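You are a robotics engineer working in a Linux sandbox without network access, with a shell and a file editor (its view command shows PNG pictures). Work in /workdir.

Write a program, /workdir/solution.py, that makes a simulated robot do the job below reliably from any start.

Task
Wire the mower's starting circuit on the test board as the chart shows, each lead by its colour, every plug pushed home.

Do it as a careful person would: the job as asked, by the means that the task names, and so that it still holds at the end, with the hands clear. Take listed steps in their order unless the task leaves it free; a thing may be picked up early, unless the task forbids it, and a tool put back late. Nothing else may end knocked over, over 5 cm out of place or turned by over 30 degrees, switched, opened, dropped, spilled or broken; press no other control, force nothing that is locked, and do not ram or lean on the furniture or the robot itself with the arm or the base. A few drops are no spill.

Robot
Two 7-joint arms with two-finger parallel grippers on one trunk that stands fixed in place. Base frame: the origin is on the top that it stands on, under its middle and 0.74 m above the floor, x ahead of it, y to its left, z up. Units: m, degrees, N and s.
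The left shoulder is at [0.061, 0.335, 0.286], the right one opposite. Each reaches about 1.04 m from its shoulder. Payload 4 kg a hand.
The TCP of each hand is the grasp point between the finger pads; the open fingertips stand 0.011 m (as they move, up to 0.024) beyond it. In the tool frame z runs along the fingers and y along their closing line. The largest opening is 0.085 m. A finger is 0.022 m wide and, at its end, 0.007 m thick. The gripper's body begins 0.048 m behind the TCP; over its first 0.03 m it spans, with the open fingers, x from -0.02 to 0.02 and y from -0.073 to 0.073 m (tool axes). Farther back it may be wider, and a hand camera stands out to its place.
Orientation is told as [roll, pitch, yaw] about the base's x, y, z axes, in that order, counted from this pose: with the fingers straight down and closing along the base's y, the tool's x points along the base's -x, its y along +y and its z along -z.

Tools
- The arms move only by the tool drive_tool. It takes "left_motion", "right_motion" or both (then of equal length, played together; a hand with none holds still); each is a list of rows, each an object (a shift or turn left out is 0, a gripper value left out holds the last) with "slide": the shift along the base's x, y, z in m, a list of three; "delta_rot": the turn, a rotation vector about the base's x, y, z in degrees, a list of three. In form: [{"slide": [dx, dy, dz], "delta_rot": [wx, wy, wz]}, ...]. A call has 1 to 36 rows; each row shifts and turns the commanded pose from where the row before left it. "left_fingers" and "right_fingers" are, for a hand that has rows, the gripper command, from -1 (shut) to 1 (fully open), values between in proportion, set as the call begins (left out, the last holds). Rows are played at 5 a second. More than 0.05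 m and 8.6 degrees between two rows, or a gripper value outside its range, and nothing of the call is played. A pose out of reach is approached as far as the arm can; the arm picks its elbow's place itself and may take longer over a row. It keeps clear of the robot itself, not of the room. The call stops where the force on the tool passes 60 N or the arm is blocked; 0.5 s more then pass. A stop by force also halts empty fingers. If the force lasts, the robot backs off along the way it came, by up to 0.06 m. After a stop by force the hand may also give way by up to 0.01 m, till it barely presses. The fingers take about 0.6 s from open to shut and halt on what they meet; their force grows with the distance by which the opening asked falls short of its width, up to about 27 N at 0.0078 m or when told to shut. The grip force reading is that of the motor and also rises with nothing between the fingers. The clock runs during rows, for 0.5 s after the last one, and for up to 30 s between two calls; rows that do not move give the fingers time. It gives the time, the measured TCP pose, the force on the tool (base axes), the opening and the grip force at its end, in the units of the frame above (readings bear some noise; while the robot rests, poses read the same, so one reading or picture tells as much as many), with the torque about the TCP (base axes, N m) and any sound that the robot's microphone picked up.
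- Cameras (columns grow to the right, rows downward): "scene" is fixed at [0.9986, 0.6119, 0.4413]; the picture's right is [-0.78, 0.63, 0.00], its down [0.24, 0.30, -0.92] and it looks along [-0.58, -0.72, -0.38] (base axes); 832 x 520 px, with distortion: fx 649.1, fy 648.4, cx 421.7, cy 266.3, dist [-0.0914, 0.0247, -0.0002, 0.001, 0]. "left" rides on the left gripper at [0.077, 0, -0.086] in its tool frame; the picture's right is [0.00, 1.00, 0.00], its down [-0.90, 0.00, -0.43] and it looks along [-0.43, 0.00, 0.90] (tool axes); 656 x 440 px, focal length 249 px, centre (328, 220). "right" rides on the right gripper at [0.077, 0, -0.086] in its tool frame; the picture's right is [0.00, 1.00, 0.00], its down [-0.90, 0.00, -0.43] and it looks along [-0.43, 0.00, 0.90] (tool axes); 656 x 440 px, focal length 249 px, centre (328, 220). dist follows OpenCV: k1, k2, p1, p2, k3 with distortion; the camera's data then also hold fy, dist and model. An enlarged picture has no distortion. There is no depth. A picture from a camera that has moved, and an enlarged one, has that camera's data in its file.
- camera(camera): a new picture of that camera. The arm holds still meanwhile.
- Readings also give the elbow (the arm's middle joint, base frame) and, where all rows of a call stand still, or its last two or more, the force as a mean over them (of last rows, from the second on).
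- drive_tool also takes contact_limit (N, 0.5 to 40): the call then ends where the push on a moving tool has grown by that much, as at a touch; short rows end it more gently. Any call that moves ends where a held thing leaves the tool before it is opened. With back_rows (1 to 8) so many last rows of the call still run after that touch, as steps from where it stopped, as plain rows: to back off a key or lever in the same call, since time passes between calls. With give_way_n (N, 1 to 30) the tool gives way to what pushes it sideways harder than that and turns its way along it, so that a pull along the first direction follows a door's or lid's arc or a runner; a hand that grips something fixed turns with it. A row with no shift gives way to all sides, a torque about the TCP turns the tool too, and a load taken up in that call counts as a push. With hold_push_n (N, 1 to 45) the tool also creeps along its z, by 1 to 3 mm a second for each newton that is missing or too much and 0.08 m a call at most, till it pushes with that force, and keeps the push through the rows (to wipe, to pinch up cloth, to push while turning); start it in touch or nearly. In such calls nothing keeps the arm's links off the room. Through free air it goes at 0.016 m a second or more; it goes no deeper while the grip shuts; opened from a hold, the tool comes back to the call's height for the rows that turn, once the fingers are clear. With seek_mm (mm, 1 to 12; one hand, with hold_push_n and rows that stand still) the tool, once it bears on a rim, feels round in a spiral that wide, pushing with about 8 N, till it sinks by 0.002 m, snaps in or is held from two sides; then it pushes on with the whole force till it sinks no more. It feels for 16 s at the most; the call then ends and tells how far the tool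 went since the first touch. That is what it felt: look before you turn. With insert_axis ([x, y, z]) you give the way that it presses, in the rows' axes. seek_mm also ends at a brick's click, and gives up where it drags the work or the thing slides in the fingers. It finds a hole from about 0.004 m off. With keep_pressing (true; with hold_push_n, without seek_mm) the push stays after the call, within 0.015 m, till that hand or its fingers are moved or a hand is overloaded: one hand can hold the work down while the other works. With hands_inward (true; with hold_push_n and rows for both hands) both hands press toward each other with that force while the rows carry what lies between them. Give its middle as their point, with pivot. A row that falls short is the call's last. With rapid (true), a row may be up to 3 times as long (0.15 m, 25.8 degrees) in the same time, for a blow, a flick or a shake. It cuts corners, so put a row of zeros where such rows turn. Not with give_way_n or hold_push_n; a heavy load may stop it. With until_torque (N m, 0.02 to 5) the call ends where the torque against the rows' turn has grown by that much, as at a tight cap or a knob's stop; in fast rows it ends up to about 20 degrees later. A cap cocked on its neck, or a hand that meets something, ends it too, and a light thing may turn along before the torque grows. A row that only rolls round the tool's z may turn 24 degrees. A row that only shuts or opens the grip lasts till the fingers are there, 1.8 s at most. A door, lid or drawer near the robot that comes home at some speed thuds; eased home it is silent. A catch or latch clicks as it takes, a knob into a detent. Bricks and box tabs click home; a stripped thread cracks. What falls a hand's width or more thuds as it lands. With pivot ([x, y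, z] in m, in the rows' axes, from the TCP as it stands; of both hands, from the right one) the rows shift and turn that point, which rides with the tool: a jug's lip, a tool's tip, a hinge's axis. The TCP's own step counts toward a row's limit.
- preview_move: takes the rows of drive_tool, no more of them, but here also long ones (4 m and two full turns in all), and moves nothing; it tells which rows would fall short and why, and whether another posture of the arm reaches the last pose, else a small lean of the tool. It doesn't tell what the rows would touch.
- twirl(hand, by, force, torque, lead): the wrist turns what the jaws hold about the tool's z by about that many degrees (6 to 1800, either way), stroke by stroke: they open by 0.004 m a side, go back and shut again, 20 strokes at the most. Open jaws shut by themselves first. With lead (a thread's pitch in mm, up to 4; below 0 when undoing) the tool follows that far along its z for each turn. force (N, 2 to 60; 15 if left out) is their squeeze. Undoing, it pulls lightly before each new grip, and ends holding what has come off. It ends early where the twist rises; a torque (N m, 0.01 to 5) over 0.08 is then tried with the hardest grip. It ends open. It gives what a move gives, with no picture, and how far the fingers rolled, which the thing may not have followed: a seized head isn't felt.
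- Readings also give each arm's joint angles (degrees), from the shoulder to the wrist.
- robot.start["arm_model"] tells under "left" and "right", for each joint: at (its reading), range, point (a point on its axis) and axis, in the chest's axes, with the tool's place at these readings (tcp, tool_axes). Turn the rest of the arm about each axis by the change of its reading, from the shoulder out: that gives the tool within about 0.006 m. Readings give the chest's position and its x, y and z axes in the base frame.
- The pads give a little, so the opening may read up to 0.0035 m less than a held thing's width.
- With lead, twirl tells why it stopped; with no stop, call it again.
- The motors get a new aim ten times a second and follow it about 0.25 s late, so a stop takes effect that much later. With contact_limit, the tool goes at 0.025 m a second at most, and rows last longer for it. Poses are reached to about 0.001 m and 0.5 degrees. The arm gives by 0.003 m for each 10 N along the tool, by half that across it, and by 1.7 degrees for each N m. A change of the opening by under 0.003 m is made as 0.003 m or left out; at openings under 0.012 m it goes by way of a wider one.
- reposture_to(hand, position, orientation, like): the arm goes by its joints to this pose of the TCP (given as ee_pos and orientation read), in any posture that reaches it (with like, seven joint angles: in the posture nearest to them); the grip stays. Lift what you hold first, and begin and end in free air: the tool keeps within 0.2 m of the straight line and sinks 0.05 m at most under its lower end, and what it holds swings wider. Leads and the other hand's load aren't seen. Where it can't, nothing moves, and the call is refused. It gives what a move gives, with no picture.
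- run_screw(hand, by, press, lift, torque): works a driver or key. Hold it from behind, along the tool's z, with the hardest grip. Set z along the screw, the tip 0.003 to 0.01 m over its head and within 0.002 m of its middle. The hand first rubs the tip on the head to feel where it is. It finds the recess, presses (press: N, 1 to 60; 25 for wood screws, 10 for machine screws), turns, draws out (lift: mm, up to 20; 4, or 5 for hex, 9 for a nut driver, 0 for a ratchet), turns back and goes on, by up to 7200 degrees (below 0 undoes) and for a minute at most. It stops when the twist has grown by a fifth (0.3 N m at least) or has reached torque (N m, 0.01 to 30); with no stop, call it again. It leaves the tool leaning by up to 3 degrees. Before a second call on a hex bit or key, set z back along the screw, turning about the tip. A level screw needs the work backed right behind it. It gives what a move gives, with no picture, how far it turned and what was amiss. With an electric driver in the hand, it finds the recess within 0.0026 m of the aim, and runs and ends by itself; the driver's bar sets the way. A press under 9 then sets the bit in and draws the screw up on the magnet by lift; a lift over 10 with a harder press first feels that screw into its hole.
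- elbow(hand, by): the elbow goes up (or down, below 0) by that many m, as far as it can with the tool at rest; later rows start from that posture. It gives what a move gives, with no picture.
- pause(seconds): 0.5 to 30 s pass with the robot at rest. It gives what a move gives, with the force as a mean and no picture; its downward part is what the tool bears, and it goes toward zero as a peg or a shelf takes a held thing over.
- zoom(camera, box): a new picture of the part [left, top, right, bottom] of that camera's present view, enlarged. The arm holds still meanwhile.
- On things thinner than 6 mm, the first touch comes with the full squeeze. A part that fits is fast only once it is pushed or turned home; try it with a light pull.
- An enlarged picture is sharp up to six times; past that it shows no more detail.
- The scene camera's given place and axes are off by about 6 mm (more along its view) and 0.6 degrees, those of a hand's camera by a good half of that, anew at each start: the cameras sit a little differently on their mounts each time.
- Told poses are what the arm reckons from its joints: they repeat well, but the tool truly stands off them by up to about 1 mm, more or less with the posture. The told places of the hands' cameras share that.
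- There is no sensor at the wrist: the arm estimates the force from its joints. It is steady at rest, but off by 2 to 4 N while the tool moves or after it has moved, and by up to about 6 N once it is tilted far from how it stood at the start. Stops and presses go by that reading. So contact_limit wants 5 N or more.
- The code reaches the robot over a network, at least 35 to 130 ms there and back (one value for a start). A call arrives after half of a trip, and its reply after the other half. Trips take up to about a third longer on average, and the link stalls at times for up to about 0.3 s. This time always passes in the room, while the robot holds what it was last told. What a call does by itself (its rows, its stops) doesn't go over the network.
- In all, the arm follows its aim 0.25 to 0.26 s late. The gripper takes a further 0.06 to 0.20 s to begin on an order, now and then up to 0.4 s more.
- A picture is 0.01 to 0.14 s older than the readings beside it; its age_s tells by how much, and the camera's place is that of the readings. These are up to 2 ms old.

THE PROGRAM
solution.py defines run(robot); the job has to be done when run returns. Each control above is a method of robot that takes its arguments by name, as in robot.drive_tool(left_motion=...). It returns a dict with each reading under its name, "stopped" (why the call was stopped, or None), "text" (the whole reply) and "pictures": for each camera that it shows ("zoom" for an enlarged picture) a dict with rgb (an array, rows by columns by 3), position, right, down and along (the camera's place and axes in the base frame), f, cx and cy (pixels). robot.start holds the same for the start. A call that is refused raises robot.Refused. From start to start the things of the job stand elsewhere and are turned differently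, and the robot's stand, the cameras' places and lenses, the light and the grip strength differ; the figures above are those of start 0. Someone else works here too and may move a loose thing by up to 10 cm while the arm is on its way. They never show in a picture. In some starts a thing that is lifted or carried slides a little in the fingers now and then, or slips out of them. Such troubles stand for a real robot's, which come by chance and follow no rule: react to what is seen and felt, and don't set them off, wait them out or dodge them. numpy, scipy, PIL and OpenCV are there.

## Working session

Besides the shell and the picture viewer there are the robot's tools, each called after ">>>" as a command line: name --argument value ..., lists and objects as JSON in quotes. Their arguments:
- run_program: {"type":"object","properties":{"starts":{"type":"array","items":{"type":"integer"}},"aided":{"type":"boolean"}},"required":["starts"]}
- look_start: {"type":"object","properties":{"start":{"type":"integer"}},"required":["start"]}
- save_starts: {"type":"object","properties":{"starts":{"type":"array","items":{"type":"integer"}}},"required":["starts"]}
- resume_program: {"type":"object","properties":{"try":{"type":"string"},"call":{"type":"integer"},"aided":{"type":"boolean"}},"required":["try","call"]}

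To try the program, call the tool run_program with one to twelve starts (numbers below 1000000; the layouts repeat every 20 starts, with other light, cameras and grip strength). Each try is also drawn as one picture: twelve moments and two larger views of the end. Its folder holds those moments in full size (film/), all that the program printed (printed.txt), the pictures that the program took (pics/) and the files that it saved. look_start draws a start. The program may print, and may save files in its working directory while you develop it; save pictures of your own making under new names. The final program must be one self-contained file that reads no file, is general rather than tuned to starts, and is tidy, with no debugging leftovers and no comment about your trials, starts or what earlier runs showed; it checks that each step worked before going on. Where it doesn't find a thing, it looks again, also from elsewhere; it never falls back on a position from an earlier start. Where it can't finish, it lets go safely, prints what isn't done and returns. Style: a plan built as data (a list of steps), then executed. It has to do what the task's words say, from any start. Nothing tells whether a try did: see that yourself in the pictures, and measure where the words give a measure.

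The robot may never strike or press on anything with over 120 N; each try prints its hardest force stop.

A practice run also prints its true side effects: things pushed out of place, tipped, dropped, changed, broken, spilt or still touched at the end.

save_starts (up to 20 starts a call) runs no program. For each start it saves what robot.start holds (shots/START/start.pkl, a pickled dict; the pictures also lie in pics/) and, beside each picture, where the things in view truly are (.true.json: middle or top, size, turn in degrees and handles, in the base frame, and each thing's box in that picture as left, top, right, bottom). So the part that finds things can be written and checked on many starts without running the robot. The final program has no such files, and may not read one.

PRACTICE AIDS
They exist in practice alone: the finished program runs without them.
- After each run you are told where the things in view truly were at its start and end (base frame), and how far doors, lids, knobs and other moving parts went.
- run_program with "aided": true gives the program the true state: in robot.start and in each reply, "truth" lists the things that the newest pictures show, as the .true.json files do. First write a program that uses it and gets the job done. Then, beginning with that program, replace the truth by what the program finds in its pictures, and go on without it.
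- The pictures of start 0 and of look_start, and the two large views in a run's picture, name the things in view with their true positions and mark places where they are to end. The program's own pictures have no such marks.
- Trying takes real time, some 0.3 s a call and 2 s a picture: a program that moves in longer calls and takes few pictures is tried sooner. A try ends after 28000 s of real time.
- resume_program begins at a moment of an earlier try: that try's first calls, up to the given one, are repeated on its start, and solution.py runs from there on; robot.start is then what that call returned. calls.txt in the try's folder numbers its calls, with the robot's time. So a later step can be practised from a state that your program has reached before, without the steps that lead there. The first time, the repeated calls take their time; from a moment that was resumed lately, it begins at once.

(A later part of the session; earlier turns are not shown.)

```bash
cd /workdir; cat src/a_model.py src/b_vision.py
```

```text
"""Wire the mower's starting circuit as its chart shows.

The leads lie flat and the sockets face up. A plug is therefore taken with the hand leaning over its
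cord, stood upright by tipping the hand the other way, lined up by the hand's camera and pushed in
till it snaps. Where the arm can't lean like that, the plug is first laid down in a better place.
Lengths are in metres, angles in radians, unless a name says otherwise.
"""
import copy
from collections import namedtuple

import cv2
import numpy as np
from scipy.ndimage import distance_transform_edt, map_coordinates
from scipy.optimize import least_squares
from scipy.spatial.transform import Rotation

DEG = np.pi / 180
UP = np.array([0.0, 0.0, 1.0])
HANDS = ("left", "right")

# ---------------------------------------------------------------------------------------------
# The things. Board frame: origin under the plate's middle, x to its front, y toward the solenoid.
# ---------------------------------------------------------------------------------------------

BOARD_BOXES = [  # least corner, greatest corner, material
    ((-0.105, -0.210, 0.000), (0.105, 0.210, 0.012), "wood"),
    ((-0.080, -0.193, 0.012), (-0.009, -0.079, 0.098), "dark"),
    ((-0.077, 0.030, 0.012), (-0.025, 0.168, 0.072), "brass"),
    ((0.031, -0.193, 0.012), (0.085, -0.067, 0.052), "grey"),
    ((0.031, -0.016, 0.012), (0.085, 0.072, 0.052), "dark"),
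    ((0.028, 0.072, 0.012), (0.088, 0.174, 0.074), "dark"),
    ((0.040, 0.174, 0.024), (0.076, 0.196, 0.061), "dark"),
]
SOCKETS = {
    "battery -": (-0.0521, -0.1698, 0.098), "battery +": (-0.0521, -0.1018, 0.098),
    "solenoid COIL": (-0.0567, 0.053, 0.072), "solenoid IN": (-0.0567, 0.099, 0.072),
    "solenoid OUT": (-0.0567, 0.145, 0.072),
    "switch LIGHTS": (0.0528, -0.1309, 0.052), "switch START": (0.0528, -0.0889, 0.052),
    "motor -": (0.053, 0.0059, 0.052), "motor +": (0.053, 0.0519, 0.052),
}
RING_RADIUS, BUSHING_RADIUS = 0.0073, 0.003  # round each socket's hole
LABEL_OFFSET = (0.023, 0.0, 0.00025)  # from a socket to the middle of its white label
LABEL_HALF = (0.0071, 0.0181)

# The chart is a leaning panel; places on it are (across from its middle, up from its foot).
CHART_HALF_WIDTH, CHART_HEIGHT, CHART_DEPTH, CHART_SLOPE = 0.21, 0.30, 0.193, 62 * DEG
CHART_TERMINALS = {
    "battery -": (-0.1595, 0.174), "battery +": (-0.0885, 0.174),
    "solenoid COIL": (0.072, 0.180), "solenoid IN": (0.120, 0.180), "solenoid OUT": (0.168, 0.180),
    "switch LIGHTS": (-0.120, 0.087), "switch START": (-0.076, 0.087),
    "motor -": (0.0235, 0.087), "motor +": (0.072, 0.087),
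}
CHART_FRAMES = [(-0.184, 0.157, -0.0645, 0.240), (0.047, 0.163, 0.193, 0.246),
                (-0.186, 0.019, -0.055, 0.104), (0.001, 0.019, 0.095, 0.104)]
CHART_TEXTS = [(-0.185, 0.278, 0.185, 0.292), (-0.177, 0.219, -0.072, 0.234), (0.057, 0.224, 0.183, 0.241),
               (0.054, 0.196, 0.186, 0.208), (-0.180, 0.025, -0.062, 0.039), (0.006, 0.029, 0.088, 0.036),
               (-0.139, 0.060, -0.058, 0.068), (-0.172, 0.200, -0.146, 0.205), (0.011, 0.068, 0.037, 0.073)]

COLOURS = ("yellow", "red", "blue", "black")  # in this order the fewest leads get in the hand's way
PLUG_RADIUS, PLUG_FACE, PLUG_TIP = 0.006, 0.015, 0.029  # its face and its pin's tip, from its middle
OPEN = 0.022  # the fingers' opening for taking a plug
LEAD_SPARE = 0.19  # a lead is this much longer than the way between its sockets


class Trouble(Exception):
    """A step didn't work out; the message says how."""


class Stuck(Trouble):
    """A plug can't be found, or can't be handled where it is."""


# ---------------------------------------------------------------------------------------------
# Geometry
# ---------------------------------------------------------------------------------------------

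def unit(v):
    return v / (np.linalg.norm(v, axis=-1, keepdims=True) + 1e-12)


def wrap(angle):
    return (angle + np.pi) % (2 * np.pi) - np.pi


def heading(angle):
    return np.stack([np.cos(angle), np.sin(angle), np.zeros_like(angle)], -1)


def bearing(v):
    return np.arctan2(v[..., 1], v[..., 0])


def spin(axis, angle):
    """Rotation matrices about the coordinate axis 0, 1 or 2."""
    angle = np.asarray(angle, float)
    i, j = (axis + 1) % 3, (axis + 2) % 3
    m = np.zeros(angle.shape + (3, 3))
    m[..., axis, axis] = 1
    m[..., i, i] = m[..., j, j] = np.cos(angle)
    m[..., j, i] = np.sin(angle)
    m[..., i, j] = -np.sin(angle)
    return m


def turned(rotation, v):
    return (rotation @ np.asarray(v, float)[..., None])[..., 0]


def transposed(rotation):
    return np.swapaxes(rotation, -1, -2)


def grid(*axes):
    """Every combination of the values, a row each."""
    return np.stack(np.meshgrid(*axes, indexing="ij"), -1).reshape(-1, len(axes))


def span(half, step):
    n = int(round(half / step))
    return np.arange(-n, n + 1) * step


def placed(pose, points):
    """Points of a thing that stands at pose (x, y, yaw), in the base frame; poses may be many."""
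    pose = np.asarray(pose, float)
    shift = np.concatenate([pose[..., :2], np.zeros_like(pose[..., :1])], -1)
    moved = np.asarray(points, float) @ transposed(spin(2, pose[..., 2]))
    return moved + (shift[..., None, :] if pose.ndim > 1 else shift)


def relative(pose, points):
    return (points - [pose[0], pose[1], 0]) @ spin(2, pose[2])


def box_distance(points, low, high):
    outside = np.maximum(np.subtract(low, points), np.subtract(points, high))
    return np.linalg.norm(np.maximum(outside, 0), axis=-1) + np.minimum(outside.max(-1), 0)


def segment_distance(points, a, b):
    t = np.clip((points - a) @ (b - a) / ((b - a) @ (b - a) + 1e-12), 0, 1)
    return np.linalg.norm(points - a - t[..., None] * (b - a), axis=-1)


def hidden_by_board(board, eye, points):
    """Which of the points the board's parts hide from the eye."""
    eye, points = relative(board, eye), relative(board, points)
    way = points - eye
    way = np.where(np.abs(way) < 1e-9, 1e-9, way)
    hidden = np.zeros(points.shape[:-1], bool)
    for low, high, _ in BOARD_BOXES:
        a, b = (low - eye) / way, (high - eye) / way
        enter, leave = np.minimum(a, b).max(-1), np.maximum(a, b).min(-1)
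        hidden |= (enter < leave) & (enter < 0.995) & (leave > 0)
    return hidden


def on_chart(across, up):
    """Places on the chart's panel in the chart's frame (origin at the middle of its foot, x to its front)."""
    across, up = np.broadcast_arrays(across, up)
    return np.stack([-up * np.cos(CHART_SLOPE), across, up * np.sin(CHART_SLOPE)], -1)


# ---------------------------------------------------------------------------------------------
# Pictures
# ---------------------------------------------------------------------------------------------

class View:
    """A picture with its camera. mount is the camera's error: a shift and a turn in its own axes."""

    def __init__(self, picture, mount=np.zeros(6), cover=None):
        self.picture, self.cover = picture, cover
        self.rgb = np.asarray(picture["rgb"], np.float32)
        self.size = np.array(self.rgb.shape[1::-1])
        self.focal = np.array([picture["f"], picture.get("fy", picture["f"])])
        self.centre = np.array([picture["cx"], picture["cy"]])
        self.radial = picture["dist"][:2] if "dist" in picture else None
        self.remount(mount)

    def remount(self, mount):
        axes = np.array([self.picture[name] for name in ("right", "down", "along")], float)
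        self.eye = self.picture["position"] + mount[:3] @ axes
        self.axes = Rotation.from_rotvec(mount[3:]).as_matrix().T @ axes
        return self

    def project(self, points):
        local = (points - self.eye) @ self.axes.T
        flat = local[..., :2] / np.maximum(local[..., 2:], 1e-3)
        if self.radial is not None:
            r2 = np.minimum((flat ** 2).sum(-1, keepdims=True), 1.5)
            flat = flat * (1 + self.radial[0] * r2 + self.radial[1] * r2 ** 2)
        return flat * self.focal + self.centre

    def scale(self, point):
        """Pixels to the metre at this point."""
        return self.focal[0] / ((point - self.eye) @ self.axes[2])

    def inside(self, pixels, border=2):
        return ((pixels > border) & (pixels < self.size - border)).all(-1)

    def sample(self, image, pixels):
        """The image's values at these pixels, interpolated."""
        flat = pixels.reshape(-1, 2).astype(np.float32) - 0.5
        count = len(flat)
        flat = np.resize(flat, (count // 4096 + 1, 4096, 2))
        values = cv2.remap(image, flat, None, cv2.INTER_LINEAR, borderMode=cv2.BORDER_REPLICATE)
        return values.reshape((-1,) + image.shape[2:])[:count].reshape(pixels.shape[:-1] + image.shape[2:])

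    def shows(self, points):
        """Which points lie in the picture and not behind the hand's own fingers."""
        pixels = self.project(points)
        shown = self.inside(pixels)
        return shown if self.cover is None else shown & (self.sample(self.cover, pixels) < 0.5)

    def cover_with(self, centres, radii):
        """Notes the part of the picture that these balls hide."""
        self.cover = np.zeros(self.rgb.shape[:2], np.float32)
        depths = (centres - self.eye) @ self.axes[2]
        for pixel, depth, radius in zip(self.project(centres), depths, radii):
            if depth > radius + 0.01:
                size = int(self.focal[0] * radius / depth * 1.15) + 2
                cv2.circle(self.cover, tuple(int(c) for c in pixel), size, 1.0, -1)


def blurred(image, sigma):
    return cv2.GaussianBlur(np.asarray(image, np.float32), (0, 0), sigma)


def correlation(samples, pattern):
    """Normalised correlation along the last axis."""
    return (unit(samples - samples.mean(-1, keepdims=True)) * unit(pattern - pattern.mean())).sum(-1)


def best_apart(poses, scores, count, apart=0.06):
    """The best few poses that lie apart from one another."""
    scores, best = scores.copy(), []
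    while len(best) < count and scores.max() > -np.inf:
        best.append(poses[scores.argmax()])
        scores[np.linalg.norm(poses[:, :2] - best[-1][:2], axis=1) < apart] = -np.inf
    return best


# ---- the board -------------------------------------------------------------------------------

LOOKS = {  # brightness, yellowness
    "table": (0.8, 0.0), "wood": (0.8, 0.55), "dark": (0.0, 0.0), "brass": (0.8, 1.0), "grey": (0.6, -0.1)}


def board_surface(step):
    """Points on the board's parts and on the table round it, with how they look."""
    points, looks = [], []
    for low, high, material in [((-0.135, -0.24, -0.001), (0.135, 0.24, 0.0), "table")] + BOARD_BOXES:
        ticks = [np.linspace(a, b, 2 * max(1, round((b - a) / step)) + 1)[1::2] for a, b in zip(low, high)]
        faces = [(2, high[2])]
        if high[2] > 0.02:
            faces += [(axis, side[axis]) for axis in (0, 1) for side in (low, high)]
        for axis, level in faces:
            face = grid(*[[level] if i == axis else ticks[i] for i in range(3)])
            points.append(face)
            looks += [LOOKS[material]] * len(face)
    return np.concatenate(points), np.array(looks)


def guess_board(view, count=4):
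    """Likely poses of the board in a picture from afar, the best first, each with its score."""
    _, green, blue = np.moveaxis(view.rgb, -1, 0)
    maps = np.dstack([np.minimum(np.log(view.rgb.max(-1) + 15), np.log(np.median(view.rgb.max(-1)) + 15)),
                      (green - blue) / (green + blue + 20)])

    def scores(poses, near, step, blur):
        points, looks = board_surface(step)
        seen = ~hidden_by_board(near, view.eye, placed(near, points))
        image, result = blurred(maps, blur), []
        for some in np.array_split(poses, len(poses) // 2000 + 1):
            values = view.sample(image, view.project(placed(some, points[seen])))
            result.append(sum(correlation(values[..., i], looks[seen, i]) for i in (0, 1)) / 2)
        return np.concatenate(result)

    middle = view.eye - view.axes[2] * view.eye[2] / view.axes[2, 2]
    poses = grid(np.arange(-0.1, 0.95, 0.02), span(1.1, 0.02), span(30 * DEG, 10 * DEG))
    poses = poses[view.inside(view.project(poses * [1, 1, 0]), 40)]
    poses = poses[np.linalg.norm(poses[:, :2] - middle[:2], axis=1) < 0.45]
    guesses = []
    for pose in best_apart(poses, scores(poses, [middle[0], middle[1], 0], 0.028, 5), count, 0.12):
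        for shift, turn, blur in ((0.006, 2.5 * DEG, 2.5), (0.002, 0.8 * DEG, 1.5)):
            near = pose + grid(span(4 * shift, shift), span(4 * shift, shift), span(3 * turn, turn))
            score = scores(near, pose, 0.012, blur)
            pose = near[score.argmax()]
        guesses.append((score.max(), pose))
    return sorted(guesses, key=lambda guess: -guess[0])


def label_edges(sockets=SOCKETS):
    """Points on the edges of the sockets' labels and their outward normals, in the board's frame."""
    outline = [(side, along, side, 0) for side in (-1, 1) for along in np.linspace(-0.85, 0.85, 8)]
    outline += [(along, side, 0, side) for side in (-1, 1) for along in np.linspace(-0.7, 0.7, 6)]
    outline = np.array(outline)
    flat = np.zeros((len(outline), 1))
    points = [np.add(SOCKETS[name], LABEL_OFFSET) + np.c_[outline[:, :2] * LABEL_HALF, flat] for name in sockets]
    return np.concatenate(points), np.tile(np.c_[outline[:, 2:], flat], (len(points), 1))


def match_labels(view, poses, reach, sockets=SOCKETS):
    """Of these board poses, the one whose labels lie best on white patches, and a score up to 1."""
    points, normals = label_edges(sockets)
    seen = view.shows(placed(poses.mean(0), points))
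    if seen.sum() < 12:
        return poses.mean(0), 0.0
    points, normals = points[seen], normals[seen]
    scale = view.focal[0] / np.linalg.norm(placed(poses.mean(0), points.mean(0)) - view.eye)
    white = np.log(blurred(view.rgb[..., 2], max(0.6, 0.3 * reach * scale)) + 15)
    scores = []
    for some in np.array_split(poses, len(poses) // 2000 + 1):
        inner, outer = (view.sample(white, view.project(placed(some, points + side * reach * normals)))
                        for side in (-1, 1))
        scores.append(np.clip((inner - outer) / 0.3, -1, 1).mean(-1))
    scores = np.concatenate(scores)
    return poses[scores.argmax()], scores.max()


def match_board(view, guess):
    """The board's pose in a picture from above, up to a hand's width from the guess, and a score up to 1."""
    poses = guess + grid(span(0.1, 0.005), span(0.13, 0.005), span(21 * DEG, 1.5 * DEG))
    return match_near(view, match_labels(view, poses, 0.004)[0], turn=1.5 * DEG)


def match_near(view, board, sockets=SOCKETS, turn=0.0):
    """The pose near this one at which the board's labels lie best in the picture, and a score up to 1."""
    for half, step, reach in ((0.012, 0.0015, 0.002), (0.0016, 0.0004, 0.001)):
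        poses = board + grid(span(half, step), span(half, step), span(turn, 0.3 * DEG))
        board, score = match_labels(view, poses, reach, sockets)
    return board, score


def trace_edges(view, image, points, normals, reach, least):
    """Seeks, across each edge, where the image falls most steeply going outward.
    Gives which edges were found, their pixels and their normals in the picture."""
    pixels = view.project(points)
    along = unit(view.project(points + 1e-3 * np.cross(UP, normals)) - pixels)
    across = along[:, ::-1] * [1, -1]
    scale = ((view.project(points + 1e-3 * normals) - pixels) * across).sum(-1) / 1e-3
    across *= np.sign(scale)[:, None]
    offsets = np.maximum(np.abs(scale) * reach, 1.5)[:, None] * np.linspace(-1, 1, 61)
    line = pixels[:, None] + offsets[..., None] * across[:, None]
    fall = view.sample(image, line - 0.7 * across[:, None]) - view.sample(image, line + 0.7 * across[:, None])
    peak, rows = fall.argmax(1), np.arange(len(points))
    weight = np.maximum(fall - 0.6 * fall[rows, peak][:, None], 0)
    weight *= np.abs(offsets - offsets[rows, peak][:, None]) < 2
    offset = (weight * offsets).sum(1) / (weight.sum(1) + 1e-9)
    found = (peak > 0) & (peak < 60) & (fall[rows, peak] > least) & view.shows(points)
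    return found, pixels + offset[:, None] * across, across


def measure_labels(view, board, reach=0.0015, sockets=SOCKETS):
    """The label edges that the picture shows: their board points, pixels and normals."""
    points, normals = label_edges(sockets)
    world = placed(board, points)
    found, pixels, across = trace_edges(view, blurred(view.rgb[..., 2], 0.7), world,
                                        normals @ spin(2, board[2]).T, reach, 6)
    found &= ~hidden_by_board(board, view.eye, world)
    return points[found], pixels[found], across[found]


def calibrate(board, mounts, stations):
    """The board's pose and both cameras' mounts that fit best what was seen from the stations, and the
    typical miss in pixels. A station is a hand and its pictures from one place, each with its label edges."""
    def residuals(x):
        slack = x[15:].reshape(-1, 6)  # the arm stands a little off its told pose at each station
        misses = [x[3:15] / np.tile([0.004] * 3 + [0.008] * 3, 2), (slack / ([0.0004] * 3 + [0.001] * 3)).ravel()]
        for (hand, pictures), error in zip(stations, slack):
            mount = x[3:15].reshape(2, 6)[HANDS.index(hand)] + error
            for view, (points, pixels, across) in pictures:
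                miss = ((view.remount(mount).project(placed(x[:3], points)) - pixels) * across).sum(-1)
                misses.append(miss / (1 + (miss / 0.7) ** 2) ** 0.25)
        return np.concatenate(misses)

    x = np.r_[board, mounts["left"], mounts["right"], np.zeros(6 * len(stations))]
    fit = least_squares(residuals, x, x_scale=1e-3, max_nfev=30)
    residuals(fit.x)
    return fit.x[:3], dict(zip(HANDS, fit.x[3:15].reshape(2, 6))), np.median(np.abs(fit.fun))


def find_socket(view, hole):
    """Where the picture shows a socket, with its ring and its bushing, near this hole; and a score up to 1."""
    image, outward = blurred(np.log(view.rgb + 20), 0.8), heading(np.arange(48) * 7.5 * DEG)
    rim = view.project(hole + BUSHING_RADIUS * outward)
    across = unit(np.roll(rim, 1, 0) - np.roll(rim, -1, 0))[:, ::-1] * [1, -1]
    across *= np.sign((across * (rim - rim.mean(0))).sum()) * view.scale(hole)
    sight, seen = unit(hole - view.eye), hole
    for reach, step in ((0.0036, 0.0003), (0.0003, 0.0001)):
        centres = seen + grid(span(reach, step), span(reach, step)) @ np.linalg.svd(sight[None])[2][1:]
        pixels = view.project(centres[:, None] + RING_RADIUS * outward)
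        inner, ring, outer = (view.sample(image, pixels + side * 0.001 * across) for side in (-1, 0, 1))
        steps = np.linalg.norm([ring - inner, ring - outer, inner - outer], axis=-1)
        ridge = np.maximum(np.minimum(steps[0], steps[1]) - 0.5 * steps[2], 0)
        pixels = view.project(centres[:, None] + BUSHING_RADIUS * outward)
        inner, outer = (view.sample(image[..., 2], pixels + side * 0.0003 * across) for side in (-1, 1))
        scores = (np.tanh(ridge / 0.6) + np.tanh((inner - outer) / 0.3)).mean(1) / 2
        seen = centres[scores.argmax()]
    return seen, scores.max()


# ---- the chart -------------------------------------------------------------------------------

def chart_pattern(step):
    """The chart's print without its wires, dark on light, as an image whose rows go up the panel."""
    fine = 0.001
    image = np.ones((round(CHART_HEIGHT / fine), round(2 * CHART_HALF_WIDTH / fine)), np.float32)

    def at(across, up):
        return round((across + CHART_HALF_WIDTH) / fine), round(up / fine)

    for frame in CHART_FRAMES:
        cv2.rectangle(image, at(*frame[:2]), at(*frame[2:]), 0.85, -1)
        cv2.rectangle(image, at(*frame[:2]), at(*frame[2:]), 0.2, 1)
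    for text in CHART_TEXTS:
        cv2.rectangle(image, at(*text[:2]), at(*text[2:]), 0.5, -1)
    for terminal in CHART_TERMINALS.values():
        cv2.circle(image, at(*terminal), 7, 1.0, -1)
        cv2.circle(image, at(*terminal), 7, 0.2, 2)
    return cv2.resize(image, None, fx=fine / step, fy=fine / step, interpolation=cv2.INTER_AREA)


def find_chart(view, near, reach, turn, step):
    """The chart's pose within reach (ahead, aside) and turn of the pose near, and a score up to 1."""
    def ink(image):
        image = np.log(image + 0.05)
        return np.clip(blurred(image, 0.7) - blurred(image, 0.016 / step), -0.25, 0.1)

    pattern = chart_pattern(step)
    rows, columns = pattern.shape
    pattern = ink(pattern)[2:-2, 2:-2]
    distance = np.linalg.norm(placed(near, on_chart(0.0, CHART_HEIGHT / 2)) - view.eye)
    grey = blurred(view.rgb.mean(-1) / 255, max(0.5, 0.3 * step * view.focal[0] / distance))
    aside, slack = round(reach[1] / step), 3
    across = (np.arange(2 - aside, columns + aside - 2) + 0.5) * step - CHART_HALF_WIDTH
    up = (np.arange(2 - slack, rows + slack - 2) + 0.5) * step
    panel = on_chart(across[None], up[:, None])
    best = (-1.0, near)
    for ahead, yaw in grid(span(reach[0], 3 * step), span(turn, 14 * step)):
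        pose = np.r_[placed(near, [ahead, 0, 0])[:2], near[2] + yaw]
        points = placed(pose, panel)
        image = ink(view.sample(grey, view.project(points))) * view.shows(points)
        image += 0.01 * np.sin(np.arange(image.size, dtype=np.float32) ** 2).reshape(image.shape)
        _, score, _, (column, _) = cv2.minMaxLoc(cv2.matchTemplate(image, pattern, cv2.TM_CCOEFF_NORMED))
        if score > best[0]:
            best = (score, np.r_[placed(pose, [0, (column - aside) * step, 0])[:2], pose[2]])
    return best[1], best[0]


def read_chart(view, chart):
    """The colour of the wire at each terminal that the picture shows clearly (None for no wire)."""
    step, half, slack = 0.001, 10, 12
    ticks = np.arange(-half, half + 1)
    ring = np.exp(-((np.hypot(ticks[None], ticks[:, None]) - 7) / 1.2) ** 2).astype(np.float32)
    ticks = np.arange(-half - slack, half + slack + 1) * step
    colours = {}
    for name, (across, up) in CHART_TERMINALS.items():
        def seen(right, above):
            return view.sample(view.rgb, view.project(placed(chart, on_chart(across + right, up + above))))

        darkness = -np.log(seen(ticks[None], ticks[:, None]).mean(-1) + 10)
        _, score, _, spot = cv2.minMaxLoc(cv2.matchTemplate(darkness, ring, cv2.TM_CCOEFF_NORMED))
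        if score < 0.5:
            continue
        across, up = across + (spot[0] - slack) * step, up + (spot[1] - slack) * step
        stub = np.linspace(0.0105, 0.0145, 5) * np.sign(0.135 - up)  # wires leave toward the chart's middle
        if not view.shows(placed(chart, on_chart(across + np.array([[-0.008], [0.008]]), up + stub))).all():
            continue
        paper = np.median(seen(np.array([[-0.008], [0.008]]), stub[None]).reshape(-1, 3), 0)
        red, green, blue = np.median(seen(0.0, stub), 0) / (paper + 1)
        if min(red, green, blue) > 0.8:
            colours[name] = None
        elif abs(red - blue) < 0.25:
            colours[name] = "black"
        elif blue > red:
            colours[name] = "blue"
        else:
            colours[name] = "yellow" if green - blue > red - green else "red"
    return colours
```

```bash
cd /workdir; cat src/b_vision2.py src/c_arm.py
```

```text
# ---- the table and the plugs -----------------------------------------------------------------

Plug = namedtuple("Plug", "score middle axis")  # the axis points to the pin


def likeness(rgb, colour):
    """How much each pixel looks like a lead of this colour; only differences between pixels mean anything."""
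    red, green, blue = np.moveaxis(np.log(rgb + 8), -1, 0)
    return {"red": red - np.maximum(green, blue), "yellow": np.minimum(red, green) - blue,
            "blue": blue - np.maximum(red, green - 0.4), "black": -np.maximum(red, np.maximum(green, blue))}[colour]


def raster(board, low, high, step):
    """Points where a plug's axis would lie, on the table or the board, between two corners in the
    board's frame; rows go along x, columns along y."""
    xs, ys = np.arange(low[0], high[0], step), np.arange(low[1], high[1], step)
    points = grid(xs, ys, [PLUG_RADIUS])
    for least, greatest, _ in BOARD_BOXES:
        points[box_distance(points[:, :2], least[:2], greatest[:2]) < 0, 2] = greatest[2] + PLUG_RADIUS
    return placed(board, points).reshape(len(xs), len(ys), 3)


def plug_pattern():
    """Points on and round a lying plug as rows: along its axis, aside, and whether they have its colour."""
    body = [-0.01, -0.005, 0.0, 0.005, 0.009, 0.013]
    return np.concatenate([
        grid(body, [-0.004, 0, 0.004], [1]), grid([-0.015, -0.019, -0.024, -0.029], [0], [1]),
        grid(body, [-0.0085, 0.0085], [0]), grid([-0.018, -0.023, -0.028], [-0.0062, 0.0062], [0]),
        grid([0.018, 0.023], [-0.0045, 0, 0.0045], [0])]).T


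def spot_plugs(view, colour, points, allowed, count):
    """Plugs that seem to lie at the raster's allowed points, the best first: score up to 1, middle, axis."""
    image = blurred(likeness(view.rgb, colour), 0.8)
    flat = view.sample(image, view.project(points))
    pixel = np.linalg.norm(points[0, 1, :2] - points[0, 0, :2])
    blobs = blurred(flat, 0.003 / pixel) - blurred(flat, 0.01 / pixel)
    blobs[~(allowed & view.shows(points))] = 0
    middles = points[blobs > max(0.08, np.sort(blobs, None)[-min(2500, blobs.size)])]
    if not len(middles):
        return []
    (along, aside, coloured), rows = plug_pattern(), []
    for yaw in np.arange(40) * 9 * DEG:
        offsets = np.outer(along, heading(yaw)) + np.outer(aside, heading(yaw + np.pi / 2))
        values = view.sample(image, view.project(middles[:, None] + offsets))
        contrast = values[:, coloured == 1].mean(1) - values[:, coloured == 0].mean(1)
        rows.append(np.c_[middles, np.full(len(middles), yaw), correlation(values, coloured) * np.tanh(abs(contrast) / 0.3)])
    rows = np.concatenate(rows)
    return [Plug(row[4], row[:3], heading(row[3])) for row in best_apart(rows, rows[:, 4], count, 0.015) if row[4] > 0.4]


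def plug_outline(slant):
    """Points on the outline of a plug whose axis makes an angle of this cosine with the line of sight, as rows:
    along the axis, aside, toward the eye, the outward normal's share along and aside, and whether it is coloured."""
    rows = [(along, PLUG_RADIUS, 0, 0, 1, 1) for along in (-0.0105, -0.0088, -0.0055, -0.0025, *np.arange(0.001, 0.0145, 0.0019))]
    rows += [(along, 0.004 + (along + 0.013) * 0.156, 0, 0, 1, 1) for along in (-0.0145, -0.0162, -0.018, -0.0198)]
    rows += [(along, 0.0017, 0, 0, 1, 0) for along in (0.0175, 0.0195, 0.0215, 0.0235, 0.0255)]
    for end, along, radius, angles in ((1, PLUG_FACE, 0.0059, (25, 42, 55, 66)), (-1, -0.0123, 0.0057, (20, 33))):
        for angle in np.radians(angles):
            rows.append((along, radius * np.cos(angle), end * np.sign(slant) * radius * np.sin(angle),
                         end * np.sin(angle), abs(slant) * np.cos(angle), 1))
    rows += [(PLUG_TIP - 0.0003, 0.0004, 0.0006 * np.sign(slant), 1, 0, 0)]
    rows = np.array(rows)
    lengthwise = np.sqrt(1 - slant ** 2)  # what lies before or behind the body doesn't stand out
    seen_at, bulge = rows[:, 0] * lengthwise, abs(slant) * np.sqrt(np.maximum(PLUG_RADIUS ** 2 - rows[:, 1] ** 2, 0))
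    rows = rows[(rows[:, 1] > 0.0041) | (rows[:, 3] != 0) | (seen_at > PLUG_FACE * lengthwise + bulge + 0.0005)
                | (seen_at < -0.012 * lengthwise - bulge)]
    return np.concatenate([rows, rows * [1, -1, 1, 1, -1, 1]]).T


class PlugImage:
    """Tells how plugs of one colour, in poses near the expected one, fit the edges in a picture."""

    def __init__(self, view, colour, expected):
        self.view, self.outline = view, plug_outline(unit(expected.middle - view.eye) @ expected.axis)
        self.scale = view.scale(expected.middle)
        self.image, self.blurs = np.dstack([np.log(view.rgb + 12), likeness(view.rgb, colour)]), {}

    def edges(self, middles, axes):
        """The pixels on the plugs' outlines and the outward normals there."""
        view, (along, aside, toward, ahead, outward, _) = self.view, self.outline[..., None]
        side = unit(np.cross(axes, middles - view.eye))[:, None]
        points = middles[:, None] + along * axes[:, None] + aside * side + toward * np.cross(axes[:, None], side)
        pixels = view.project(points)
        sideways = unit(view.project(points + 1e-3 * side) - pixels)
        forward = unit(view.project(points + 1e-3 * axes[:, None]) - pixels)
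        return pixels, unit(ahead * forward + outward * sideways)

    def contrast(self, pixels, normals, reach):
        """How much the picture looks like the plug's edge at these pixels, across reach pixels to each side."""
        if reach not in self.blurs:
            self.blurs[reach] = blurred(self.image, 0.6 * reach)
        inner, outer = (self.view.sample(self.blurs[reach], pixels + side * reach * normals) for side in (-1, 1))
        edge = np.linalg.norm((inner - outer)[..., :3], axis=-1) / np.sqrt(3)
        return np.where(self.outline[5], (inner - outer)[..., 3] + 0.3 * edge, 2 * edge) * self.view.inside(pixels, reach)

    def scores(self, middles, axes, probe):
        """Scores up to 1 from the contrast across the outlines, taken probe metres to each side."""
        contrast = self.contrast(*self.edges(middles, axes), round(max(probe * self.scale, 1.0), 1))
        return (contrast / (np.abs(contrast) + 0.35)).mean(-1)

    def trace(self, middle, axis):
        """Where the edges near this plug's outline lie exactly: pixels, normals and how far to trust each."""
        pixels, normals = (part[0] for part in self.edges(middle[None], axis[None]))
        offsets = np.linspace(-1, 1, 41)[:, None] * max(2.5, 0.0005 * self.scale)
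        contrast = self.contrast(pixels + offsets[..., None] * normals, normals, 1.2)
        peak, height = contrast.argmax(0), contrast.max(0)
        weight = np.maximum(contrast - 0.6 * height, 0) * (np.abs(offsets - offsets[peak, 0]) < 2)
        offset = (weight * offsets).sum(0) / (weight.sum(0) + 1e-9)
        trust = np.clip(height / 0.3 - 0.3, 0, 1) * (peak > 0) * (peak < 40)
        return pixels + offset[:, None] * normals, normals, trust


def fit_plug(views, colour, expected, frame, spread):
    """The plug near the expected one that fits the pictures best, with a score up to 1. spread tells how
    far it may be off: along the frame's three axes, and turned toward its second and third."""
    images, random = [PlugImage(view, colour, expected) for view in views], np.random.default_rng(0)
    mean, cover = np.zeros(5), np.eye(5)

    def plugs(x):
        x = np.atleast_2d(x) * spread
        return expected.middle + x[:, :3] @ frame.T, unit(expected.axis + x[:, 3:] @ frame[:, 1:].T)

    def sunk(x):
        """How many millimetres the plugs would reach into the table."""
        middles, axes = plugs(x)
        return 1000 * np.maximum(PLUG_RADIUS - 0.001 + 0.013 * np.abs(axes[:, 2]) - middles[:, 2], 0)

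    def scores(x, probe):
        return np.mean([image.scores(*plugs(x), probe) for image in images], 0) - 0.005 * sunk(x) ** 2

    def residuals(x):
        misses = np.concatenate([((image.edges(*plugs(x))[0][0] - pixels) * normals).sum(-1) * trust / 0.8
                                 for image, (pixels, normals, trust) in zip(images, traces)])
        return np.r_[x, sunk(x), misses / (1 + misses ** 2) ** 0.35]

    for probe in np.repeat([0.0012, 0.0005], 4):
        tries = random.multivariate_normal(mean, cover, 400)
        elite = tries[np.argsort(0.004 * (tries ** 2).sum(1) - scores(tries, probe))[:32]]
        mean, cover = elite.mean(0), 1.5 * np.cov(elite.T) + 0.1 * cover
    for _ in range(2):
        traces = [image.trace(*(part[0] for part in plugs(mean))) for image in images]
        mean = least_squares(residuals, mean, max_nfev=12).x
    return Plug(scores(mean, 0.0006)[0], *(part[0] for part in plugs(mean)))


def find_plugs(view, colour, points, allowed):
    """The plugs of this colour that lie at the raster's allowed points, the surest first."""
    plugs = []
    for spotted in spot_plugs(view, colour, points, allowed, 4):
        plug = fit_plug([view], colour, spotted, spin(2, bearing(spotted.axis)), (0.002, 0.001, 0.0005, 0.08, 0.04))
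        plugs.append(plug._replace(score=spotted.score * plug.score))
    return sorted(plugs, key=lambda plug: -plug.score)


class Table:
    """A map of where the table was last seen bare."""

    CORNER, STEP = np.array([0.45, 0.75]), 0.003

    def __init__(self, board):
        self.board, self.points = board, raster(board, -self.CORNER, self.CORNER, self.STEP)
        self.points[..., 2] = 0
        self.bare = np.zeros(self.points.shape[:2], bool)
        self.leads = {colour: self.bare.copy() for colour in COLOURS}

    def update(self, view, seen):
        """Takes in a picture from above; seen tells at which of the map's points nothing stands in its way."""
        rgb = view.sample(blurred(view.rgb, 0.6), view.project(self.points))
        logs = np.log(rgb + 8)
        tint = logs[..., [0, 2]] - logs[..., 1:2]
        grey = seen & (np.abs(tint[..., 0] - tint[..., 1]) < 0.45)
        if grey.sum() < 500:
            return
        tint -= np.median(tint[grey], 0)
        rough = cv2.morphologyEx(logs[..., 1], cv2.MORPH_GRADIENT, np.ones((3, 3))) > 0.35
        plain = (np.abs(tint[..., 0] - tint[..., 1]) < 0.45) & (np.abs(tint) < 0.33).all(-1)
        self.bare[seen] = (plain & ~rough)[seen]
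        for colour in COLOURS:
            thin = cv2.morphologyEx(likeness(rgb, colour), cv2.MORPH_TOPHAT, np.ones((7, 7))) > 0.3
            if colour == "black":
                thin &= np.abs(tint).max(-1) < 0.33
            self.leads[colour][seen] = (distance_transform_edt(~thin) <= 2)[seen]

    def free_round(self, points, colour):
        """How far from each point the table is bare, but for the lead of this colour."""
        cells = (relative(self.board, points)[..., :2] + self.CORNER) / self.STEP
        free = self.bare | self.leads[colour]
        _, parts = cv2.connectedComponents(cv2.erode(free.astype(np.uint8), np.ones((3, 3))))
        beside_board = np.unique(parts[box_distance(relative(self.board, self.points), *BOARD_BOXES[0][:2]) < 0.06])
        distances = distance_transform_edt(free) * self.STEP * np.isin(parts, beside_board[beside_board > 0])
        return map_coordinates(distances, np.moveaxis(cells, -1, 0), order=1)


# ---------------------------------------------------------------------------------------------
# The arms and the room they move in
# ---------------------------------------------------------------------------------------------

SWIVELS = span(75 * DEG, 15 * DEG)  # the elbow's places round the line from shoulder to wrist
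JOINT_WEIGHTS = np.array([1.0, 1.0, 0.7, 1.0, 0.5, 0.7, 0.3])
REST = np.radians([70, 15, 0, 70, 0, 95, 0])  # high up and out to the arm's own side
FINGERTIP, PAD_HALF = np.array([0.0, 0.0, 0.024]), 0.011
DOWNWARD = np.diag([1.0, -1.0, -1.0])  # the tool's axes with the fingers down and the camera toward x


def hand_balls(opening):
    """Balls that fill the hand, as rows of x, y, z and radius in the tool's frame."""
    gap = opening / 2
    paired = [(0.007, gap + 0.004, 0.019, 0.005), (-0.007, gap + 0.004, 0.019, 0.005),
              (0, gap + 0.003, 0.003, 0.012), (0, gap + 0.004, -0.012, 0.013), (0, gap + 0.016, -0.032, 0.019),
              (0, 0.049, -0.058, 0.02), (0, 0.051, -0.08, 0.02), (0, 0.02, -0.07, 0.025), (0, 0.02, -0.095, 0.027),
              (0.057, 0.03, -0.158, 0.026)]
    single = [(-0.043, 0, -0.095, 0.02), (-0.043, 0, -0.115, 0.02), (0.05, 0, -0.11, 0.02), (0.081, 0, -0.102, 0.023),
              (0.057, 0, -0.158, 0.026), (0, 0, -0.125, 0.044), (0, 0, -0.16, 0.048), (0, 0, -0.21, 0.052),
              (0, 0, -0.26, 0.052), (0, 0, -0.31, 0.056)]
    return np.concatenate([paired, np.multiply(paired, [1, -1, 1, 1]), single])


def carried(position, rotation, points):
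    """Points of the tool's frame in the base frame, for one or many poses of the tool."""
    return position[..., None, :] + points @ transposed(rotation)


def crowding(clearance, wanted):
    """The cost of having less clearance than wanted; none at all is ruled out."""
    return np.where(clearance < 0, np.inf, (np.maximum(wanted - clearance, 0) / wanted) ** 2)


class Arm:
    """An arm's joints, from the robot's own model."""

    def __init__(self, start, hand):
        model, chest, middle = start["arm_model"][hand], np.array(start["chest axes"]), start["chest position"]
        self.at, self.limits = np.radians(model["at"]), np.radians(model["range"]).T
        self.limits[0, 3] = 12 * DEG  # an arm stretched further can't be steered
        self.pivots, self.axes = model["point"] @ chest + middle, unit(model["axis"] @ chest)
        self.tcp, self.tool = model["tcp"] @ chest + middle, (model["tool_axes"] @ chest).T
        tcp, _, pivots, axes = self.forward(np.zeros(7))
        self.signs = np.sign(axes.sum(1))
        self.shoulder = np.r_[pivots[0, :2], pivots[1, 2]]
        self.upper, self.fore, self.wrist = np.diff(np.r_[pivots[1::2, 2], tcp[2]])
        self.offsets = np.diff(pivots[[0, 2, 4], 1])
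        self.rest = REST * self.signs * [np.sign(self.shoulder[1]), 1, 1, 1, 1, 1, 1]

    def forward(self, joints):
        """The tool's position and rotation and the joints' pivots and axes at these joint angles."""
        rotation, shift, pivots, axes = np.eye(3), np.zeros(joints.shape[:-1] + (3,)), [], []
        for i in range(7):
            pivots.append(rotation @ self.pivots[i] + shift)
            axes.append(rotation @ self.axes[i] + 0 * shift)
            turn = Rotation.from_rotvec(np.reshape(joints[..., i] - self.at[i], (-1, 1)) * self.axes[i])
            rotation = rotation @ turn.as_matrix().reshape(joints.shape[:-1] + (3, 3))
            shift = pivots[-1] - rotation @ self.pivots[i]
        return rotation @ self.tcp + shift, rotation @ self.tool, np.stack(pivots, -2), np.stack(axes, -2)

    def postures(self, position, rotation):
        """For each tool pose, the joint angles, elbow and wrist for every swivel and both flips of the wrist."""
        aim = way = (position - self.wrist * rotation[..., 2] - self.shoulder)[..., None, :]
        for _ in range(3):
            reach = np.linalg.norm(way, axis=-1, keepdims=True)
            along = way / reach
            above = unit(UP - along * along[..., 2:])
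            outward = np.cos(SWIVELS)[:, None] * above + np.sin(SWIVELS)[:, None] * np.cross(along, above)
            cosine = np.clip((self.upper ** 2 + reach ** 2 - self.fore ** 2) / (2 * self.upper * reach), -1, 1)
            upper = cosine * along + np.sqrt(1 - cosine ** 2) * outward
            side = np.where((upper * aim)[..., :2].sum(-1) < 0, -1, 1)
            angles = [bearing(upper * side[..., None]), side * np.arccos(np.clip(upper[..., 2], -1, 1))]
            first = spin(2, angles[0]) @ spin(1, angles[1])
            fore = turned(transposed(first), unit(way - self.upper * upper))
            angles += [bearing(fore), np.arccos(fore[..., 2])]
            second = first @ spin(2, angles[2]) @ spin(1, angles[3])
            way = aim - self.offsets[0] * first[..., 1] - self.offsets[1] * second[..., 1]
        rest = transposed(second) @ (rotation * [-1, -1, 1])[..., None, :, :]
        angles += [bearing(rest[..., 2]), np.arccos(np.clip(rest[..., 2, 2], -1, 1)),
                   np.arctan2(rest[..., 2, 1], -rest[..., 2, 0])]
        joints = np.stack(angles, -1)
        flipped = wrap(joints * [1, 1, 1, 1, 1, -1, 1] + [0, 0, 0, 0, np.pi, 0, np.pi])
        joints = np.concatenate([joints, flipped], -2) * self.signs
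        return joints, self.shoulder + self.upper * upper, self.shoulder + aim

    def strain(self, joints):
        """The cost of joint angles near their limits."""
        margin = np.minimum(joints - self.limits[0], self.limits[1] - joints)
        return crowding(margin - 3 * DEG, 15 * DEG).sum(-1)

    def capsules(self, joints):
        """The arm above its shoulder as capsules: one end, the other, radius."""
        tcp, _, pivots, _ = self.forward(joints)
        return [(pivots[1], pivots[3], 0.06), (pivots[3], pivots[5], 0.06), (pivots[5], tcp, 0.1)]


class Room:
    """What the arms have to keep clear of."""

    def __init__(self, arms):
        self.board = self.chart = None
        self.plugged = []  # the sockets that hold a plug
        self.posts = [(arm.shoulder * [1, 1, 0], arm.shoulder, 0.05) for arm in arms.values()]
        self.posts += [(np.zeros(3), np.array([-0.2, 0, 1.0]), 0.035), (np.zeros(3), np.array([0.04, 0, 0.08]), 0.05)]
        self.arms = {hand: arm.capsules(arm.rest) for hand, arm in arms.items()}

    def socket(self, name):
        return placed(self.board, SOCKETS[name])

    def tall_things(self, points, hand, own_base=True):
        """The distance from the robot's other parts, from the chart and from the unseen room behind the robot."""
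        posts = [post for name, post in zip(HANDS + (None, None), self.posts) if own_base or name != hand]
        posts += self.arms[other(hand)]
        distance = np.min([segment_distance(points, a, b) - radius for a, b, radius in posts], 0)
        distance = np.minimum(distance, box_distance(points, (-9, -9, -9), (-0.07, 9, 0.27)))
        if self.chart is not None:
            local = relative(self.chart, points)
            top = CHART_HEIGHT * np.sin(CHART_SLOPE)
            body = box_distance(local, (-CHART_DEPTH, -CHART_HALF_WIDTH, -9), (0, CHART_HALF_WIDTH, top))
            face = local[..., 0] * np.sin(CHART_SLOPE) + local[..., 2] * np.cos(CHART_SLOPE)
            distance = np.minimum(distance, np.maximum(body, face) - 0.005)
        return distance

    def in_sight(self, view, hand, points):
        """Which of the points the picture shows with neither the board, the chart nor the robot before them."""
        seen = view.shows(points)
        shown = points[seen]
        sights = shown + np.array([0, 0.04, 0.1, 0.2, 0.35, 0.5, 0.65])[:, None, None] * (view.eye - shown)
        seen[seen] = ~hidden_by_board(self.board, view.eye, shown) & (self.tall_things(sights, hand) > 0).all(0)
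        return seen

    def low_things(self, points):
        """The distance from the board and the plugs in it, with the rise of their cords."""
        distance = np.full(points.shape[:-1], 0.05)
        if self.board is not None:
            local = relative(self.board, points)
            near = (np.abs(local) < [0.2, 0.3, 0.26]).all(-1)
            local = local[near]
            distances = [box_distance(local, low, high) for low, high, _ in BOARD_BOXES]
            for name in self.plugged:
                foot = np.array(SOCKETS[name])
                distances.append(segment_distance(local, foot, foot + UP * 0.055) - 0.007)
            distance[near] = np.minimum(np.min(distances, 0), 0.05)
        return distance

    def hand_cost(self, hand, position, rotation, balls, wanted=0.015):
        """The cost of the hand's nearness to things, at each of the tool's poses."""
        centres, radii = carried(position, rotation, balls[:, :3]), balls[:, 3]
        low = np.minimum(self.low_things(centres), np.where(radii > 0.015, centres[..., 2], 1)) - radii
        low = np.where(low + radii < 0.05, low, 1)
        tall = self.tall_things(centres, hand) - radii
        return crowding(low.min(-1), wanted) + crowding(tall.min(-1), 0.04)

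    def link_cost(self, hand, shoulder, elbow, wrist):
        """The cost of the upper arm's and the forearm's nearness to things."""
        points = [shoulder + t * (elbow - shoulder) for t in (0.6, 1.0)]
        points += [elbow + t * (wrist - elbow) for t in (0.25, 0.5, 0.75)]
        points = np.stack(points, -2)
        clearance = np.minimum(self.tall_things(points, hand, own_base=False), points[..., 2] - 0.15)
        return crowding(clearance.min(-1) - 0.055, 0.05)


def other(hand):
    return HANDS[1 - HANDS.index(hand)]
```

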